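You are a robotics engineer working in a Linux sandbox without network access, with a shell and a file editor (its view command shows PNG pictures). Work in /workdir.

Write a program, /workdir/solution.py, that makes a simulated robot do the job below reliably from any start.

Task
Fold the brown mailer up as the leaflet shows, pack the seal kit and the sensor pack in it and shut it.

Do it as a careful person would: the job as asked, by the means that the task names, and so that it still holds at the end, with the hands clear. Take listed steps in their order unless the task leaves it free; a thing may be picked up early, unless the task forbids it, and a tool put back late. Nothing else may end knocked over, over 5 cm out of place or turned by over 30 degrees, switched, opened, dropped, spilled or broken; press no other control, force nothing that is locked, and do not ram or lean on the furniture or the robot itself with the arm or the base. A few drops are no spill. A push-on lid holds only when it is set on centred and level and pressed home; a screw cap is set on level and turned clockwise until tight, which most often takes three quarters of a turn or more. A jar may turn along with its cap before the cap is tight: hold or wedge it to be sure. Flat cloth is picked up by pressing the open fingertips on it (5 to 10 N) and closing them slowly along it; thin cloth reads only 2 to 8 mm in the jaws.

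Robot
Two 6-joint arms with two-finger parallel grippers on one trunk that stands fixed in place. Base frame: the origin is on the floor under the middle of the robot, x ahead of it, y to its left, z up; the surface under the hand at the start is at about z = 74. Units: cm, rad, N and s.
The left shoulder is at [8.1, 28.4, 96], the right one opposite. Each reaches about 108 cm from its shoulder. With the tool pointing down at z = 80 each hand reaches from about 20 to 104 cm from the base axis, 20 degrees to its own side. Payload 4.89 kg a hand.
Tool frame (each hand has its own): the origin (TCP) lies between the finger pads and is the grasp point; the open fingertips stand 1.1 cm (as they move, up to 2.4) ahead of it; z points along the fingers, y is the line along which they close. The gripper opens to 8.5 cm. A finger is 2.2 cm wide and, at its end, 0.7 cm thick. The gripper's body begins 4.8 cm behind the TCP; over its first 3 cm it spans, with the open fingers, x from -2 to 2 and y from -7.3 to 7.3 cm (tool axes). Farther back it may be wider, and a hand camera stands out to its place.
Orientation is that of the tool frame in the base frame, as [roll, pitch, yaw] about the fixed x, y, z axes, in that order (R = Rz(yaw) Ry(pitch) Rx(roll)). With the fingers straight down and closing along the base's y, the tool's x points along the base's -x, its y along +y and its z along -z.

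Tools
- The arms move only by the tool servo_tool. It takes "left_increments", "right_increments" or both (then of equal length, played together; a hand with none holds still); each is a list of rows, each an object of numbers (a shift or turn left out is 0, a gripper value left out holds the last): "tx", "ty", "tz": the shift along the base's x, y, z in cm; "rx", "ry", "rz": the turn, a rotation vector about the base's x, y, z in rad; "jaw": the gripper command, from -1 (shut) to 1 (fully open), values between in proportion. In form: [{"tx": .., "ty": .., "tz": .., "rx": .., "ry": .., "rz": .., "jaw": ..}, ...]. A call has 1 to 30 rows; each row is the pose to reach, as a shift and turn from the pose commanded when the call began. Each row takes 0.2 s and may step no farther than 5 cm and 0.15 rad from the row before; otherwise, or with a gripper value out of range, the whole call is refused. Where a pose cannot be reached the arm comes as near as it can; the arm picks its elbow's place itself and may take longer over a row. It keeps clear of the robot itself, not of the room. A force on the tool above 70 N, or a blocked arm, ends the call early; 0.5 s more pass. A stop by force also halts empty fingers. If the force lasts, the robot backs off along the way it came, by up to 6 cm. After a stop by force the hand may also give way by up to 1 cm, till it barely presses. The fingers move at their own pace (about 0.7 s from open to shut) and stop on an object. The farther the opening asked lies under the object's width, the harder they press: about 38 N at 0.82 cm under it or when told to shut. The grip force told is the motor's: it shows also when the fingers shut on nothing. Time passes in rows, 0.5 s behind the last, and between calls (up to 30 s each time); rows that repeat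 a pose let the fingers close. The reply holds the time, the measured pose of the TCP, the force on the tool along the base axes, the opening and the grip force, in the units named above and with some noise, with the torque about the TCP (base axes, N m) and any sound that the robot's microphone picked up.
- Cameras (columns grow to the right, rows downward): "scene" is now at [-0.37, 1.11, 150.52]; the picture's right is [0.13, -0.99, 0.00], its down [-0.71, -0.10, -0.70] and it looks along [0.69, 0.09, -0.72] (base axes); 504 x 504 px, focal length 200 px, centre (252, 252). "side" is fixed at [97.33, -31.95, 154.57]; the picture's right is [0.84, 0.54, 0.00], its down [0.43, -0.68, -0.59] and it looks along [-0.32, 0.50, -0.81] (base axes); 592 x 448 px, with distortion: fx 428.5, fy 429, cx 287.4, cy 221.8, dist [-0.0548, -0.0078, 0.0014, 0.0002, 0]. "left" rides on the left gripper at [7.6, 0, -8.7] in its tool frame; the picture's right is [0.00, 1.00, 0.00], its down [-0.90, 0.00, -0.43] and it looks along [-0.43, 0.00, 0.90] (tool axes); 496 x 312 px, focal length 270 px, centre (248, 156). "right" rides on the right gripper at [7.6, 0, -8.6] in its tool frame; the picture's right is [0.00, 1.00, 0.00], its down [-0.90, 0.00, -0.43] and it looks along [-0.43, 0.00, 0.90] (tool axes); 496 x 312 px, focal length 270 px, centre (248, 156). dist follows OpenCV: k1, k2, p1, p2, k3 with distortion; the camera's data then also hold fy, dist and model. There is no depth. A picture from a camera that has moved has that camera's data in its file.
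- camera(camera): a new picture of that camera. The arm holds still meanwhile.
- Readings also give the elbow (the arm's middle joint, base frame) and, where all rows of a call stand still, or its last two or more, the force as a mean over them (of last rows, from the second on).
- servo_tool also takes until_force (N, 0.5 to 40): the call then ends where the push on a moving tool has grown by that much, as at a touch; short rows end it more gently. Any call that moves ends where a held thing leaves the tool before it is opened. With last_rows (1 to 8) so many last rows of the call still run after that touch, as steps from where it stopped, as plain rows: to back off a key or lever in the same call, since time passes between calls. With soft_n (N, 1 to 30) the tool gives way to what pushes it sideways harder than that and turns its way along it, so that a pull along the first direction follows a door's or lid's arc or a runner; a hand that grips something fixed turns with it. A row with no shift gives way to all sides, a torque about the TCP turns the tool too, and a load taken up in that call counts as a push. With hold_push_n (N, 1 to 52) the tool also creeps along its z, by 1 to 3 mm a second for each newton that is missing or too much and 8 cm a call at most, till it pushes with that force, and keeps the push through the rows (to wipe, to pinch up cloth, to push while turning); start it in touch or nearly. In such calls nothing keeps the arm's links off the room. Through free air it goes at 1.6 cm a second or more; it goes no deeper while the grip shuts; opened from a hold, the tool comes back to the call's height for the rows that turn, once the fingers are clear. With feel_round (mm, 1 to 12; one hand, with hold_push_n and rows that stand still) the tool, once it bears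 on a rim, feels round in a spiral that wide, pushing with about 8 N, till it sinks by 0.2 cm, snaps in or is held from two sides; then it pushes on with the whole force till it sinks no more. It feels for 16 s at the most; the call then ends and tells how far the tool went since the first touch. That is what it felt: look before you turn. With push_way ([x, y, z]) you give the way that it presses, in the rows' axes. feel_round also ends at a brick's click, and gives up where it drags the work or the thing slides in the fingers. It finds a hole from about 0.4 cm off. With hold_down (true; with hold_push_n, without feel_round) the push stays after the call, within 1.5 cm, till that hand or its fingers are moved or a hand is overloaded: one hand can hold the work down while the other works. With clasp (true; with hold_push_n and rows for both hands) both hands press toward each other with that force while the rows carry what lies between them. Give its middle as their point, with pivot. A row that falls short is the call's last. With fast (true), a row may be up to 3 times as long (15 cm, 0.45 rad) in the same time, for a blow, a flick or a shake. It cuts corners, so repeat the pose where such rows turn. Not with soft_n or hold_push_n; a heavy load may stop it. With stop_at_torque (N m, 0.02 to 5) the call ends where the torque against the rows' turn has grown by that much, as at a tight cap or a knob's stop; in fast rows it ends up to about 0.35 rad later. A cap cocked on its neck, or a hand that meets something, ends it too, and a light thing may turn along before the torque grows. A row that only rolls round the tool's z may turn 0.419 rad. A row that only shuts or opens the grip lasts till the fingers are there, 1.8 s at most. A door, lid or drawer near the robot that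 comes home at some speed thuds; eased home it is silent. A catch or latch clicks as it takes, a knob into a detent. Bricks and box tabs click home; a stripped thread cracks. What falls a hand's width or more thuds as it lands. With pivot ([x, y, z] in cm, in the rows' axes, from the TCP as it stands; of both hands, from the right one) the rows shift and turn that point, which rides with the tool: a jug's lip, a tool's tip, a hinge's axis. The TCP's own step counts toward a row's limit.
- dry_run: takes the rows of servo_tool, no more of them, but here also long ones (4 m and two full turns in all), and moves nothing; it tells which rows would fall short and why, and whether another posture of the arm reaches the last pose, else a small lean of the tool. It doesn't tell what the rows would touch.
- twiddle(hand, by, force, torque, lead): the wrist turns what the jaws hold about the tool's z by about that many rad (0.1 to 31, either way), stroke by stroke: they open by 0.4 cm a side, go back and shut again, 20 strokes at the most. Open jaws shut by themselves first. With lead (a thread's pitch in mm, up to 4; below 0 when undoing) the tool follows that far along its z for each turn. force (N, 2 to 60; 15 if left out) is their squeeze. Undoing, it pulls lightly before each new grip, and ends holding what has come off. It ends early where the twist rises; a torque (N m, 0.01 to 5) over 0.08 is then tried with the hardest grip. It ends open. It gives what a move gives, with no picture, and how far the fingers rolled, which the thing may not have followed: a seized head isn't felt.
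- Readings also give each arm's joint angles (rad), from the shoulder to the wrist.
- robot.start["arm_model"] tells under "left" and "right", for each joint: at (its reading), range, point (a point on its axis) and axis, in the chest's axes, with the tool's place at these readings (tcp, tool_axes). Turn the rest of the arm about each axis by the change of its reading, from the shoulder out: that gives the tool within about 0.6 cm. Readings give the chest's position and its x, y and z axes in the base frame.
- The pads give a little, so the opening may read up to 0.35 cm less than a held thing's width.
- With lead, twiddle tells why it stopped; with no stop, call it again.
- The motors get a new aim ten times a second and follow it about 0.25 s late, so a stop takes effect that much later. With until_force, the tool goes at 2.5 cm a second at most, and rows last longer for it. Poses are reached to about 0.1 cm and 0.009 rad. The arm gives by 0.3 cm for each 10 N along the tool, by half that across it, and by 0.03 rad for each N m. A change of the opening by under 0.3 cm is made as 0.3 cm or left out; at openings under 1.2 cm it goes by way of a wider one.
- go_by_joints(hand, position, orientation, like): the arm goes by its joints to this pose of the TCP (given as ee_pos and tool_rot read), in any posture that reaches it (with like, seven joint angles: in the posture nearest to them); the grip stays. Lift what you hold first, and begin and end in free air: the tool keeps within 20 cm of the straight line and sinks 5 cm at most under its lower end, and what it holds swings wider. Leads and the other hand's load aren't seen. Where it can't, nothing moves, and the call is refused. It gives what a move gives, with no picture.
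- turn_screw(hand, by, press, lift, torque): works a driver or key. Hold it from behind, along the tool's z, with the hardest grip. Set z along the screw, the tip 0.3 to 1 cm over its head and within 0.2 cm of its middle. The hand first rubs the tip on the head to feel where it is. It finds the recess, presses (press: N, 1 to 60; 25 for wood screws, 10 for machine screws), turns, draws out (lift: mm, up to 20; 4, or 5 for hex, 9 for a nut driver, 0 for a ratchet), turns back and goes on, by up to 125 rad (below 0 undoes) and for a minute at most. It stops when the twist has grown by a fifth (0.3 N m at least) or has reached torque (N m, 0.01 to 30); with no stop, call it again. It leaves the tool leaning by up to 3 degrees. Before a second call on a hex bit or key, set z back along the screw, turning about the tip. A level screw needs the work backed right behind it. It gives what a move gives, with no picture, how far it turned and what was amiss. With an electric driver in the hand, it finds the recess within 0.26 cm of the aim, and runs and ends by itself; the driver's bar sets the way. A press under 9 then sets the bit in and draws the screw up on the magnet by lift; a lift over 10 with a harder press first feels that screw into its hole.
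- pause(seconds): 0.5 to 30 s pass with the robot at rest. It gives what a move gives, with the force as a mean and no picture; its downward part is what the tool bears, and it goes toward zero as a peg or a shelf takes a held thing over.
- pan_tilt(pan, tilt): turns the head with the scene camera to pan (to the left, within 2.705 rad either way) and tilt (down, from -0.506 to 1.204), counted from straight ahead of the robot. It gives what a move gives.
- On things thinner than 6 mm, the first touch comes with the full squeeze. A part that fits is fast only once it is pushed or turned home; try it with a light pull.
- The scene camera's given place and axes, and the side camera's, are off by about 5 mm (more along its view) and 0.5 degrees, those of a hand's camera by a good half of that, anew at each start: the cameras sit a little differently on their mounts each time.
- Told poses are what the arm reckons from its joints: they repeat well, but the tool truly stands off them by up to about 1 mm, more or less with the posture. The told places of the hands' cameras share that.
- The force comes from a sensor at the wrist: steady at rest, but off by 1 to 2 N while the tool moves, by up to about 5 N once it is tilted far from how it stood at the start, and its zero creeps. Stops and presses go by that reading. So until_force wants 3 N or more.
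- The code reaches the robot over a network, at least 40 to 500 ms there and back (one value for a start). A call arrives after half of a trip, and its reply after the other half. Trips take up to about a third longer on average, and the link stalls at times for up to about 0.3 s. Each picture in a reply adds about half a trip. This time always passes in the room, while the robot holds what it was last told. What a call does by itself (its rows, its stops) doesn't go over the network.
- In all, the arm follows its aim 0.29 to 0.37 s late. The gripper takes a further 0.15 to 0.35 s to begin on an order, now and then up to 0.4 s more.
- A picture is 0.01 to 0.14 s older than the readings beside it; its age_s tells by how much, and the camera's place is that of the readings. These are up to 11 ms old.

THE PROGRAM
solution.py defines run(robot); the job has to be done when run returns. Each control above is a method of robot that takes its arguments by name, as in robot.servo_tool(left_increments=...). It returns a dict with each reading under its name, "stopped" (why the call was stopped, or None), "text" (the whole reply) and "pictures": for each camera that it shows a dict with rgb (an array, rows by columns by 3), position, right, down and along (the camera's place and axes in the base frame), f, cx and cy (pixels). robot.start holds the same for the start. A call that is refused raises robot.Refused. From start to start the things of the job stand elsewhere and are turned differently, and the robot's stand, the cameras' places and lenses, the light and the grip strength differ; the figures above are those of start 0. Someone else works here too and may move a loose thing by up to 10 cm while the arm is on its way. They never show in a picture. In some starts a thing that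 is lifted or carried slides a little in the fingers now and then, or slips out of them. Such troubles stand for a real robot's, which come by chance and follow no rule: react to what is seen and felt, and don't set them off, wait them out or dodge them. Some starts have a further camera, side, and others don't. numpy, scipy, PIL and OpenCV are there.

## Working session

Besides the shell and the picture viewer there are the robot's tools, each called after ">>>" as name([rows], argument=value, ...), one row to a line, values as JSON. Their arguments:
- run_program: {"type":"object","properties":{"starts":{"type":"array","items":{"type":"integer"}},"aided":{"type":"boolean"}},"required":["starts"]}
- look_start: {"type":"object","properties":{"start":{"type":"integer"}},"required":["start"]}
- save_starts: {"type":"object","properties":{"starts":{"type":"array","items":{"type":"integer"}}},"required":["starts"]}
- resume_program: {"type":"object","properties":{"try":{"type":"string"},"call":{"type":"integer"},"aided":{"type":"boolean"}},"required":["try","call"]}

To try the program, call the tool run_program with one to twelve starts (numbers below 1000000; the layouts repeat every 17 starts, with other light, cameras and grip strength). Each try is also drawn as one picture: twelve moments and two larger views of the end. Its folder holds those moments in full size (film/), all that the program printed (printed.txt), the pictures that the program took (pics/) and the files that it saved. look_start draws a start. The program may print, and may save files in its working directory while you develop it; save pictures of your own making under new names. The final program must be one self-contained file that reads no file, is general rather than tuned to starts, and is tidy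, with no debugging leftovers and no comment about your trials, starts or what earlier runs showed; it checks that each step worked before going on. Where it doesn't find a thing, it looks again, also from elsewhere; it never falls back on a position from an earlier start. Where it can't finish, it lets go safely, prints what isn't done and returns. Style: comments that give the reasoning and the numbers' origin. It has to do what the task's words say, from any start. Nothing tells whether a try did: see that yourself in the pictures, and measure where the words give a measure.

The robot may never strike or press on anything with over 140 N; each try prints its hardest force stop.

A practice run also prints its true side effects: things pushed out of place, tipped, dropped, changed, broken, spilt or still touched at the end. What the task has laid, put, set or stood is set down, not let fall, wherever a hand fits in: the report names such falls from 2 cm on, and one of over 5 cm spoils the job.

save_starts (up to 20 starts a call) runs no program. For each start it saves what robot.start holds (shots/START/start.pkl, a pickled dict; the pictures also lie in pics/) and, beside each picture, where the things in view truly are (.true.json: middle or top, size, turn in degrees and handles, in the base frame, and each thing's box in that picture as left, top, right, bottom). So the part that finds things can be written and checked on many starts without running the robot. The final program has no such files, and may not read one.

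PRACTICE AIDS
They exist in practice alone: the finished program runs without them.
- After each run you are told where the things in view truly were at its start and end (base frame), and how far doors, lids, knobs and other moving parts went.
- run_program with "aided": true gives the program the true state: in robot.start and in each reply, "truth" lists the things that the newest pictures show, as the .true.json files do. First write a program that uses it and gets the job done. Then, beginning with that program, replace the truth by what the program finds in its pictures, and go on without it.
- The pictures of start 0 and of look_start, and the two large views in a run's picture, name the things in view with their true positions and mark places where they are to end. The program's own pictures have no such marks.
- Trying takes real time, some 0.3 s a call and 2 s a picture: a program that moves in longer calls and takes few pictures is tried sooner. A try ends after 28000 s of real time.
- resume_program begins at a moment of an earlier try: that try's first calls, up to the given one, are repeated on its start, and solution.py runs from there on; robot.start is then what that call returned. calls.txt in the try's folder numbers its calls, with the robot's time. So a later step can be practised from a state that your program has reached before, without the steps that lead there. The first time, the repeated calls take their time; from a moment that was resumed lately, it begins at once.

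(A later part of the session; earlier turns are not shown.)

```bash
cd /workdir && ls my runs runs/028_start2 runs/026_start1 && cat runs/026_start1/printed.txt | cut -c1-170 | head -230
```

```text
my:
a.png
g1.png
g2.png
hands.png
leaf0.png
leaf1.png
rects.png
scenes.png
top.png
top2.png
tops.png
tops2.png

runs:
002_start0
003_start0
004_start3
005_start3
006_start3
007_start3
008_start3
009_start3
010_start3
011_start3
012_start2
013_start3
014_start3
015_start3
016_start3
017_start3
018_start3
019_start3
020_start3
021_start3
022_start3
023_start3
024_start3
026_start1
026_start2
027_start2
028_start2

runs/026_start1:
calls.txt
film
film.png
joints.pkl
kept.pkl
pics
printed.txt
solution.py

runs/028_start2:
calls.txt
film
film.png
joints.pkl
kept.pkl
pics
printed.txt
solution.py
3 search 0.91 edge 44.5 M[62.0, 2.3, 74.1] -156.0 
8 sensor pack [ 59.2 -28.1] 119 True err [-0.24 -0.17] -0 z74.8
11 gripped 4.37 13.2 M[62.0, 2.3, 74.1] -156.0 
12 carried True M[62.0, 2.3, 74.1] -156.0 
13 set down 0.03 M[62.0, 2.3, 74.1] -156.0 
35 SEEN t46 [62.2  2.3] -156.6 err [-0.16  0.05] -0.2 q0.93 
40 ht; 42 ht; 44 ht; 45 dragged r[0.08 3.48 0.25] F[-1.3 -3.2 11.4] M[-2.1  0.9] -53 
50 search 0.90 edge 45.7 M[61.1, -3.1, 74.1] -53.0 
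53 SEEN t97 [61.3 -3.1] -53.4 err [0.12 0.11] 0.1 q0.94 
57 ht; 59 dragged r[-0.13  3.28  0.22] F[-2.2 -3.4 10.9] M[-0.5 -0.4] -8 
60 ht; 65 search 0.90 edge 45.7 M[62.7, -4.4, 74.2] -8.0 
68 SEEN t132 [62.8 -4.3] -8.2 err [0.08 0.15] 0.1 q0.87 
72 ht; 73 dragged r[0.08 3.47 0.27] F[-1.1 -2.6  8.8] M[-0.5 -0.3] -2 
78 search 0.90 edge 45.7 M[62.7, -4.2, 74.2] -1.0 
81 SEEN t158 [62.8 -4.1] -1.5 err [0.13 0.12] -0.1 q0.89 
93 SEEN t192 [62.6 -4.2] -1.5 err [-0.11  0.01] -0.1 q0.97 
[[-0.19 -0.02 -0.47 -0.06  0.18 -0.03  0.11]
 [ 0.16  0.09 -0.15  0.46  0.13  0.09  0.21]]
93 == get_ready M[62.7, -4.2, 74.2] -1.0 
96 hold l[0.12 1.01 0.78] F[-3.6  0.  40.2] M[ 0.1 -0. ] 1 
98 table r[  2.92 -11.49   0.05] F[-1.1 -0.   1.7] M[ 0.1 -0. ] 1 
100 push 0.00 10.1 r[  2.84 -10.81   0.06] F[ 0.  -0.5  1.4] M[ 0.1 -0. ] 1 
101 push 0.20 7.6 r[  2.85 -10.65   0.04] F[ 1.3 -3.6  1.1] M[ 0.1 -0. ] 1 
102 push 0.40 2.6 r[  2.84 -10.64   0.03] F[ 1.2 -8.3  1.5] M[ 0.1 -0. ] 1 
103 push 0.50 -0.6 r[  2.84 -10.63   0.04] F[  1.2 -11.3   1.7] M[ 0.1 -0. ] 1 
104 lift r[  2.85 -10.55   0.94] F[  2.6 -11.6  -2.3] M[ 0.1 -0. ] 1 F9
105 second r[ -2.85 -10.59   0.08] F[  2.2 -11.6  -1.1] M[ 0.1 -0. ] 1 F8
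106 ramp r[-2.84 -9.26  1.65] F[ 0.5 -7.5 -2.7] M[ 0.1 -0. ] 1 F28
107 130 r[ 0.03 -3.62  3.31] F[ 1.5 -2.4  0.4] M[ 0.2 -0. ] 1 F127
108 137 r[-0.02 -3.22  2.92] F[ 1.  -2.6  2.9] M[ 0.2 -0. ] 1 F134
109 143 r[-0.03 -3.01  2.74] F[-0.1 -4.5  5.5] M[ 0.2 -0. ] 1 F138 lfe-6 rfe-6
110 149 r[-0.03 -2.77  2.46] F[-0.  -6.6  7.6] M[ 0.2 -0. ] 1 F142 lfe-16 rfe-16
112 back r[-0.02 -8.42  3.16] F[ 0.2  0.1 -1.2] M[ 0.2 -0. ] -0 F86 lfe-8 rfe-8
113 ht; 118 SEEN t262 [62.6 -4.2] -1.7 err [-0.18  0.04] 0.2 q0.99 
121 hold r[-14.96  -0.95   0.88] F[-2.  -3.2 39.2] M[ 0.2 -0. ] -0 F86 lfe-8 rfe-8
123 table l[-2.89 26.55  0.06] F[ 0.4 -0.4  0.2] M[ 0.2 -0. ] -0 F86 lfe-8 rfe-8?
125 push 0.00 5.0 l[-2.83 25.77  0.04] F[-0.8 -0.2  1.5] M[ 0.2 -0. ] -0 F86 lfe-8 rfe-8?
126 push 0.20 -0.2 l[-2.82 25.74  0.02] F[0.2 5.3 2.3] M[ 0.2 -0. ] -0 F86 lfe-8 rfe-8?
127 lift l[-2.78 25.67  0.94] F[ 1.8  4.5 -0.1] M[ 0.2 -0. ] -0 F86 Lid2 lfe-8 rfe-8?
128 second l[ 2.91 25.62  0.12] F[ 1.4  4.3 -0.2] M[ 0.2 -0.1] -0 F86 Lid2 lfe-8 rfe-8?
129 ramp l[ 2.94 24.39  1.6 ] F[ 1.4 -1.  -0.7] M[ 0.2 -0.2] -0 F86 B4 Lid4 lfe-8 rfe-8?
130 125 l[ 0.04 -4.29 15.12] F[1.3 0.2 0.8] M[ 0.2 -0.2] -0 F86 B117 Lid10 T3 lfe-8 rfe-8
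132 off l[ 0.07 20.44 11.12] F[ 1.6 -2.6 -0.5] M[ 0.2 -0.2] -0 F86 B64 T2 lfe-8 rfe-8?
133 in l[0.07 9.73 1.97] F[ 1.8 -1.3 -0.2] M[ 0.2 -0.2] -0 F86? B64 T2 lfe-8 rfe-8?
134 85 l[0.03 6.73 3.7 ] F[ 2.5 -0.1 -1.5] M[ 0.2 -0.2] -0 F86 B82 T2 lfe-8 rfe-8?
135 130 l[0.01 3.72 3.22] F[0.2 2.1 1.1] M[ 0.2 -0.2] -0 F86 B128 T2? lfe-8 rfe-8?
136 137 l[0.02 3.35 2.94] F[1.5 1.5 3.3] M[ 0.2 -0.2] -0 F86 B134 T2? lfe-8 rfe-8?
137 143 l[0.05 3.14 2.74] F[-0.4  5.7  5.9] M[ 0.2 -0.2] -0 F86 B138 T2? lfe-8 lbe-3 rfe-8? rbe-3
138 149 l[0.05 2.98 2.55] F[-1.6  8.4  9.9] M[ 0.2 -0.2] -0 F86 B141 T2? lfe-8 lbe-8 rfe-8? rbe-8
141 back l[ 0.04 15.05  3.6 ] F[ 2.  -1.9 -0.3] M[ 0.2 -0.2] -0 F86 B85 lfe-8 lbe-7 rfe-8? rbe-7
142 ht; 147 SEEN t349 [62.7 -4.2] -2.4 err [-0.13  0.18] 0.0 q0.96 
147 == raise_walls M[62.8, -4.4, 74.2] -2.0 F86 B85 lfe-8 lbe-7 rfe-8 rbe-7?
151 took 0.27 l[-2.97 -5.29  2.83] F[-1.  -1.4  1.3] M[ 0.1 -0.1] -1 F90 B84 lfe-8 lbe-7 rfe-8 rbe-7?
157 SEEN t372 [56.6 -3. ] -90.2 err [ 0.04 -0.17] -0.2 q0.88 F78/86
157 == turn_box M[56.8, -3.0, 74.1] -90.0 F86? B82? lfe-8 lbe-7 rfe-8 rbe-7
161 inside l[-2.95 -0.99  0.58] F[-2.1 -7.4 35.8] M[-0.   0.2] 0 F86 B82 lfe-8 lbe-7 rfe-8 rbe-7
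164 ear 60 r[11.41 -3.33  2.46] F[ 1.2 -0.3 -0.8] M[-0.   0.2] 0 F90 B82 lfe-8 lbe-7 rfe51 rbe-7
165 ear 130 r[ 8.04 -1.54  2.41] F[ 1.3  0.2 -1.3] M[-0.   0.2] 0 F90 B82 lfe-8 lbe-7 rfe118 rbe-7
166 ear 160 r[ 6.04 -2.85  2.4 ] F[-0.1  0.6 -0.2] M[-0.   0.2] 0 F79 B82 lfe-8 lbe-7 rfe152 rbe-7
169 ear off r[15.48 -2.66  7.43] F[-0.4  0.4 -1.2] M[0.1 0.2] 0 F79 B82 lfe-8 lbe-7 rfe91 rbe-7?
172 ear 60 r[11.03  3.1   2.4 ] F[ 1.4  2.1 -0.9] M[0.1 0.2] 0 F79 B91 lfe-8 lbe-7 rfe91 rbe58
173 ear 130 r[7.73 1.77 2.46] F[ 1.7  1.  -0.1] M[0.1 0.2] 0 F79 B88 lfe-8 lbe-7 rfe91 rbe120
174 ear 160 r[5.98 2.92 2.39] F[ 0.8 -0.2 -0.6] M[0.1 0.2] 0 F79 B80 lfe-8 lbe-7 rfe91 rbe149
177 ear off r[15.11  2.47  7.46] F[ 0.1  1.5 -1.6] M[0.1 0.3] 0 F79 B79 lfe-8 lbe-7 rfe91 rbe89
179 SEEN t452 [56.6 -3.1] -89.7 err [-0.02 -0.31] 0.7 q1.00 F89/79
184 SEEN t459 [56.7 -2.7] -90.4 err [-0.03 -0.09] -0.4 q0.94 
188 inside r[ 3.   -1.03  0.6 ] F[ 1.1 -8.2 33.7] M[0.  0.1] 0 F79 B79 lfe-8 lbe-7 rfe91 rbe89
191 ear 60 l[-11.49  -3.29   2.37] F[ 0.1 -0.3  0.2] M[0.  0.1] 0 F90 B79 lfe52 lbe-7 rfe91 rbe89
192 ear 130 l[-8.04 -1.49  2.4 ] F[-0.1  0.7  0.2] M[0.  0.1] 0 F88 B79 lfe116 lbe-7 rfe91 rbe89
193 ear 160 l[-6.08 -2.76  2.33] F[-0.2  0.8  0.9] M[0.  0.1] 0 F81 B79 lfe151 lbe-7 rfe91 rbe89
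196 ear off l[-15.53  -2.57   7.42] F[ 1.5  0.2 -0.7] M[0.  0.2] 0 F80 B79 lfe90 lbe-7? rfe91 rbe89
199 ear 60 l[-11.07   3.1    2.42] F[ 1.8  2.4 -1.4] M[0.  0.2] 0 F80 B90 lfe90 lbe57 rfe91 rbe89
200 ear 130 l[-7.78  1.83  2.42] F[-0.6 -0.1  0.7] M[0.  0.2] 0 F80 B88 lfe90 lbe121 rfe91 rbe89
201 ear 160 l[-6.06  2.96  2.37] F[ 0.2 -1.3  0.6] M[0.  0.2] 0 F80 B79 lfe90 lbe150 rfe91 rbe89
204 ear off l[-15.08   2.43   7.31] F[ 2.7  1.1 -1.3] M[0.  0.2] 0 F80 B78 lfe90 lbe89 rfe91 rbe89
207 front in l[-6.08 -6.39  4.24] F[ 0.6 -1.2 -0.1] M[0.  0.2] 0 F90 B78 lfe90 lbe89 rfe91 rbe89
212 back in l[-9.58  5.65 11.42] F[ 3.5  7.3 -1. ] M[0.  0.2] 0 F86 B90 Lid4 lG17 lfe90 lbe89 rfe91 rbe89
214 square l[-17.04   8.71  11.42] F[ 3.6  1.7 -1.4] M[0.  0.2] 0 F86 B86 Lid2 lG6 lfe90 lbe89 rfe91 rbe89
216 SEEN t563 [56.8 -2.6] -90.2 err [-0.07 -0.09] -0.2 q0.97 F89/86
218 table l[-21.39  -2.81   0.04] F[ 0.5 -0.5  1.6] M[0.1 0.1] 0 F86 B86 Lid2 lG6? lfe90 lbe89? rfe91 rbe89
220 push 0.00 4.2 l[-20.57  -2.9    0.06] F[-0.4 -0.2  1. ] M[0.1 0.1] 0 F86 B86 Lid2 lG6? lfe90 lbe89? rfe91 rbe89
221 push 0.17 -0.5 l[-20.53  -2.88   0.09] F[-5.  -1.4  0.5] M[0.1 0.1] 0 F86 B86 Lid2 lG6? lfe90 lbe89? rfe91 rbe89
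222 lift l[-20.46  -2.88   1.05] F[-6.1 -0.9  0.4] M[0.1 0.1] 0 F86 B86 Lid2 lG6? lfe90 lbe89? lO2 lW3 lI2 rfe91 rbe89
223 second l[-20.48   2.76   0.1 ] F[-5.4 -0.9  0.5] M[0.1 0.1] 0 F86 B86 Lid2 lG6? lfe90 lbe89? lO2 lW3 lI2 rfe91 rbe89
224 ramp l[-19.18   2.87   1.74] F[ 1.   1.3 -1.1] M[0.1 0.2] 0 F86 B86 Lid2 lG6? lfe90 lbe89? lO8 lW6 lI6 rfe91 rbe89
225 side 50 l[-16.06  -0.08   6.56] F[ 0.8  2.  -1.4] M[0.1 0.2] 0 F86 B86 Lid2? lG6 lfe90 lbe89 lO42 lW8 lI7 rfe91 rbe89
226 side 80 l[-11.43  -0.02   8.94] F[ 0.3  0.7 -0.9] M[0.1 0.2] 0 F86 B86 Lid2? lG6 lfe90 lbe89 lO75 lW7 lI6 rfe91 rbe89
227 side 100 l[-8.22  0.02  8.99] F[-0.6  1.  -1.2] M[0.1 0.2] 0 F86 B86 Lid2? lG6 lfe90 lbe90 lO90 lW12 lI10 rfe91 rbe89
230 side off l[-20.95   0.01   5.82] F[ 2.4  1.1 -1. ] M[0.1 0.2] 0 F86 B86 lG6? lfe90 lbe89? lO50 rfe91 rbe89
232 upright l[-13.21  -0.45   7.53] F[-0.4  1.  -0.2] M[0.1 0.2] 0 F86 B86 lG6 lfe90 lbe89 lO85 lW2 lI2 rfe91 rbe89
233 level l[-8.43 -0.52  5.35] F[-1.3  1.5  2.6] M[0.1 0.2] 0 F86 B86 lG6 lfe90 lbe90 lO90 lW80 lI11 rfe91 rbe89
235 creased l[-8.11 -0.47  4.64] F[ 0.  -0.8  2.5] M[0.1 0.2] 0 F86 B86 lG6 lfe90 lbe90 lO90 lW96 lI9 rfe91 rbe89
236 down l[-7.16 -0.46  3.46] F[-0.3  0.6  3. ] M[0.1 0.2] 0 F86 B86 lG6 lfe90 lbe90 lO90 lW99 lI28 rfe91 rbe89
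237 close 3.31 0.9 l[-7.39 -0.49  2.63] F[1.4 1.  3.5] M[0.1 0.2] 0 F86 B86 lG6 lfe90 lbe90 lO90 lW99 lI43 rfe91 rbe89
238 close 2.77 1.4 l[-7.75 -0.5   2.29] F[2.6 1.  1. ] M[0.1 0.2] 0 F86 B86 lG6 lfe90 lbe90 lO90 lW98 lI55 rfe91 rbe89
239 close 2.17 2.4 l[-7.91 -0.48  2.24] F[ 5.2 -0.8 -0.2] M[0.1 0.2] 0 F86 B86 lG6 lfe89 lbe89 lO89 lW98 lI62 rfe91 rbe89
240 close 2.09 13.3 l[-7.93 -0.48  2.25] F[10.3 -1.1  0. ] M[0.1 0.2] 0 F86 B86 lG6 lfe89 lbe89 lO89 lW95 lI66 rfe91 rbe89
241 close 1.52 9.5 l[-8.24 -0.47  2.42] F[ 8.3  0.9 -0.1] M[-0.   0.2] 0 F86 B86 lG6 lfe89 lbe89 lO89 lW76 lI94 rfe91 rbe89
242 shut 0.95 27.9 l[-8.48 -0.48  2.44] F[0.6 0.8 1.3] M[-0.   0.2] 0 F86 B86 lG6 lfe90 lbe90 lO90 lW71 lI109 rfe91 rbe89
243 open l[-8.49 -0.45  2.54] F[ 0.3 -0.3 -0.5] M[-0.   0.2] 0 F86 B86 lG6 lfe89 lbe89 lO90 lW78 lI101 rfe91 rbe89
244 up l[-8.48 -0.52  8.38] F[ 0.2  0.5 -0.3] M[-0.   0.2] 0 F86 B86 lG6 lfe89 lbe89 lO90 lW79 lI100 rfe91 rbe89
246 heard click, click
247 rim l[-8.38 -0.46  5.75] F[ 0.7 -1.8 14.6] M[-0.   0.2] 0 F88 B88 lG6 lfe90 lbe90 lO90 lW84 lI96 rfe91 rbe89
248 up l[-8.44 -0.49  8.03] F[ 0.   0.  -0.5] M[-0.   0.2] 0 F88 B88 lG6 lfe89 lbe89 lO90 lW84 lI95 rfe91 rbe89
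250 SEEN t648 [56.9 -2.6] -90.0 err [-0.   -0.12] -0.2 q0.95 lW90/84 lI90/95
255 SEEN t655 [56.7 -3. ] -90.0 err [-0.01 -0.09] 0.0 q0.98 lW90/84 lI90/95
261 inside l[-2.96 -0.91  0.58] F[-1.3 -7.9 34.8] M[0.  0.1] -0 F88 B88 lG6 lfe89 lbe89 lO90 lW84 lI95 rfe91 rbe89
263 table r[21.37  2.72  0.06] F[-0.7 -0.5  1.3] M[0.  0.1] -0 F88 B88 lG6 lfe89 lbe89 lO90 lW84 lI95 rfe91? rbe89?
265 push 0.00 3.3 r[20.55  2.87  0.11] F[1.5 0.3 0. ] M[0.  0.1] -0 F88 B88 lG6 lfe89 lbe89 lO90 lW84 lI95 rfe91? rbe89?
266 push 0.13 1.4 r[20.54  2.85  0.11] F[2.8 1.1 0.7] M[0.  0.1] -0 F88 B88 lG6 lfe89 lbe89 lO90 lW84 lI95 rfe91? rbe89?
267 lift r[20.48  2.87  1.09] F[ 4.   1.  -0.1] M[0.  0.1] -0 F88 B88 lG6 lfe89 lbe89 lO90 lW84 lI95 rfe91? rbe89? rO2 rW2 rI2
268 second r[20.5  -2.78  0.15] F[4.6 1.2 0.9] M[0.  0.1] -0 F88 B88 lG6 lfe89 lbe89 lO90 lW84 lI95 rfe91? rbe89? rO2 rW2 rI2
269 ramp r[19.24 -2.77  1.71] F[ 0.   0.7 -1.9] M[0.  0.1] -0 F88 B88 lG6 lfe89 lbe89 lO90 lW84 lI95 rfe91? rbe89? rO8 rW6 rI5
270 side 50 r[16.03  0.05  6.55] F[ 0.9  0.1 -2.6] M[0.  0.2] -0 F88 B88 lG6? lfe89 lbe89 lO90 lW84 lI95 rfe91? rbe89 rO43 rW8 rI7
271 side 80 r[11.46  0.11  8.84] F[ 1.   0.2 -0.7] M[0.  0.2] -0 F88 B88 lG6? lfe89 lbe89 lO90 lW84 lI95 rfe91? rbe89 rO75 rW7 rI6
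272 side 100 r[8.12 0.11 8.92] F[ 2.9  0.4 -1.7] M[0.  0.2] -0 F88 B88 lG6? lfe89 lbe89 lO90 lW84 lI95 rfe91? rbe90 rO90 rW13 rI11
275 side off r[20.89  0.11  5.72] F[-0.6  1.2 -1.5] M[0.  0.2] -0 F88 B88 lG6 lfe89 lbe89 lO90 lW84 lI95 rfe91 rbe90? rO50?
277 upright r[13.08 -0.4   7.45] F[ 0.2  0.4 -0.6] M[0.  0.2] -0 F88 B88 lG6? lfe89 lbe89 lO90 lW84 lI95 rfe91 rbe90? rO86 rW2 rI2
278 level r[ 8.4  -0.41  5.3 ] F[0.6 1.  2.2] M[0.  0.2] -0 F88 B88? lG6? lfe89 lbe89 lO90 lW84 lI95 rfe91 rbe90 rO90 rW81 rI11
280 creased r[ 8.07 -0.4   4.54] F[-0.5 -0.4  0.1] M[0.  0.2] -0 F88 B88 lG6? lfe89 lbe89 lO90 lW84 lI95 rfe91 rbe90 rO90 rW98 rI9
281 down r[ 7.19 -0.41  3.25] F[-1.1 -0.4  2.3] M[0.  0.2] -0 F88 B88 lG6? lfe89 lbe89 lO90 lW84 lI95 rfe90 rbe90 rO90 rW100 rI29
282 close 3.15 0.2 r[ 7.42 -0.43  2.57] F[-1.8  0.3  2.2] M[0.  0.2] -0 F88 B88 lG6? lfe89 lbe89 lO90 lW84 lI95 rfe90 rbe90 rO90 rW100 rI44
283 close 2.77 0.8 r[ 7.69 -0.42  2.24] F[-2.9  1.1  1.3] M[0.  0.2] -0 F88 B88 lG6? lfe89 lbe89 lO90 lW84 lI95 rfe90 rbe90 rO90 rW99 rI53
284 close 2.20 3.2 r[ 7.91 -0.42  2.17] F[-3.4  0.6 -0.5] M[0.  0.2] -0 F88 B88 lG6? lfe89 lbe89 lO90 lW84 lI95 rfe89 rbe89 rO89 rW98 rI61
285 close 2.09 16.1 r[ 7.95 -0.41  2.19] F[-7.8 -1.2 -0.6] M[0.  0.2] -0 F88 B88 lG6? lfe89 lbe89 lO90 lW84 lI95 rfe89 rbe89 rO89 rW95 rI66
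286 close 1.63 14.8 r[ 8.18 -0.42  2.31] F[-6.1  0.6  0.8] M[0.  0.2] -0 F88 B88 lG6? lfe89 lbe89 lO90 lW84 lI95 rfe89 rbe89 rO89 rW80 rI89
287 shut 0.91 22.1 r[ 8.49 -0.41  2.34] F[2.1 0.2 4.1] M[0.  0.2] -0 F88 B88 lG6? lfe89 lbe89 lO90 lW84 lI95 rfe90 rbe90 rO90 rW70 rI110
288 open r[ 8.49 -0.41  2.42] F[-1.  -0.1 -0.4] M[0.  0.2] -0 F88 B88 lG6? lfe89 lbe89 lO90 lW84 lI95 rfe89 rbe89 rO90 rW79 rI100
289 up r[ 8.38 -0.47  8.3 ] F[-1.6 -0.1 -1.1] M[0.  0.2] -0 F88 B88 lG6? lfe89 lbe89 lO90 lW84 lI95 rfe89 rbe89? rO90 rW79 rI100
291 heard click, click
292 rim r[ 8.33 -0.42  5.76] F[-0.8 -4.7 14.1] M[0.  0.2] -0 F89 B88? lG6? lfe89 lbe89 lO90 lW84 lI95 rfe90 rbe90 rO90 rW84 rI96
293 up r[ 8.44 -0.44  8.13] F[-0.4 -0.5 -0.8] M[0.  0.2] -0 F89 B89 lG6? lfe89 lbe89 lO90 lW84 lI95 rfe89 rbe90? rO90 rW84 rI95
295 SEEN t752 [56.8 -2.9] -89.8 err [-0.05 -0.06] 0.7 q0.99 lW90/84 lI90/95 rW90/84 rI90/95
300 SEEN t760 [56.7 -2.5] -89.8 err [-0.06 -0.08] 0.2 q0.97 lW90/84 lI90/95 rW90/84 rI90/95
300 == fold_tray M[56.8, -2.6, 74.1] -90.0 F89? B89? lG6 lfe89 lbe89? lO90 lW84 lI95 rfe89 rbe90? rO90 rW84 rI95
305 seal kit [70.2 38.3] 25 True err [-0.07 -0.14] 0 z74.8
308 gripped 4.90 10.1 M[56.8, -2.6, 74.1] -90.0 F89? B89? lG6 lfe89 lbe89 lO90 lW84 lI95 rfe89 rbe89? rO90 rW84 rI95
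311 in hand [-0.1  -0.1   1.15] True True M[56.8, -2.6, 74.1] -90.0 F89 B89 lG6 lfe89 lbe89 lO90 lW84 lI95 rfe89? rbe89? rO90? rW84 rI95
311 seal kit [57.  -0.9] 1 True err [-0.21 -0.05] -0 z82.0
313 set down 0.07 M[56.8, -2.6, 74.1] -90.0 F89 B89 lG6? lfe89 lbe89 lO90 lW84 lI95 rfe89? rbe89 rO90 rW84 rI95
321 seal kit [-3.9  0.7] 174 True err [-0.1 -0.1] -0 z75.1
321 sensor pack not seen
341 sensor pack [ 72.4 -41. ] 180 True err [-0.09  0.1 ] -0 z74.8
344 gripped 4.33 13.3 M[56.8, -2.6, 74.1] -90.0 F89? B89 lG6 lfe89 lbe89? lO90 lW84 lI95? rfe89 rbe89 rO90 rW84 rI95
347 in hand None None True M[56.8, -2.6, 74.1] -90.0 F89 B89 lG6? lfe89? lbe89? lO90? lW84 lI95 rfe89 rbe89 rO90 rW84 rI95
347 sensor pack not seen
TROUBLE slip
```

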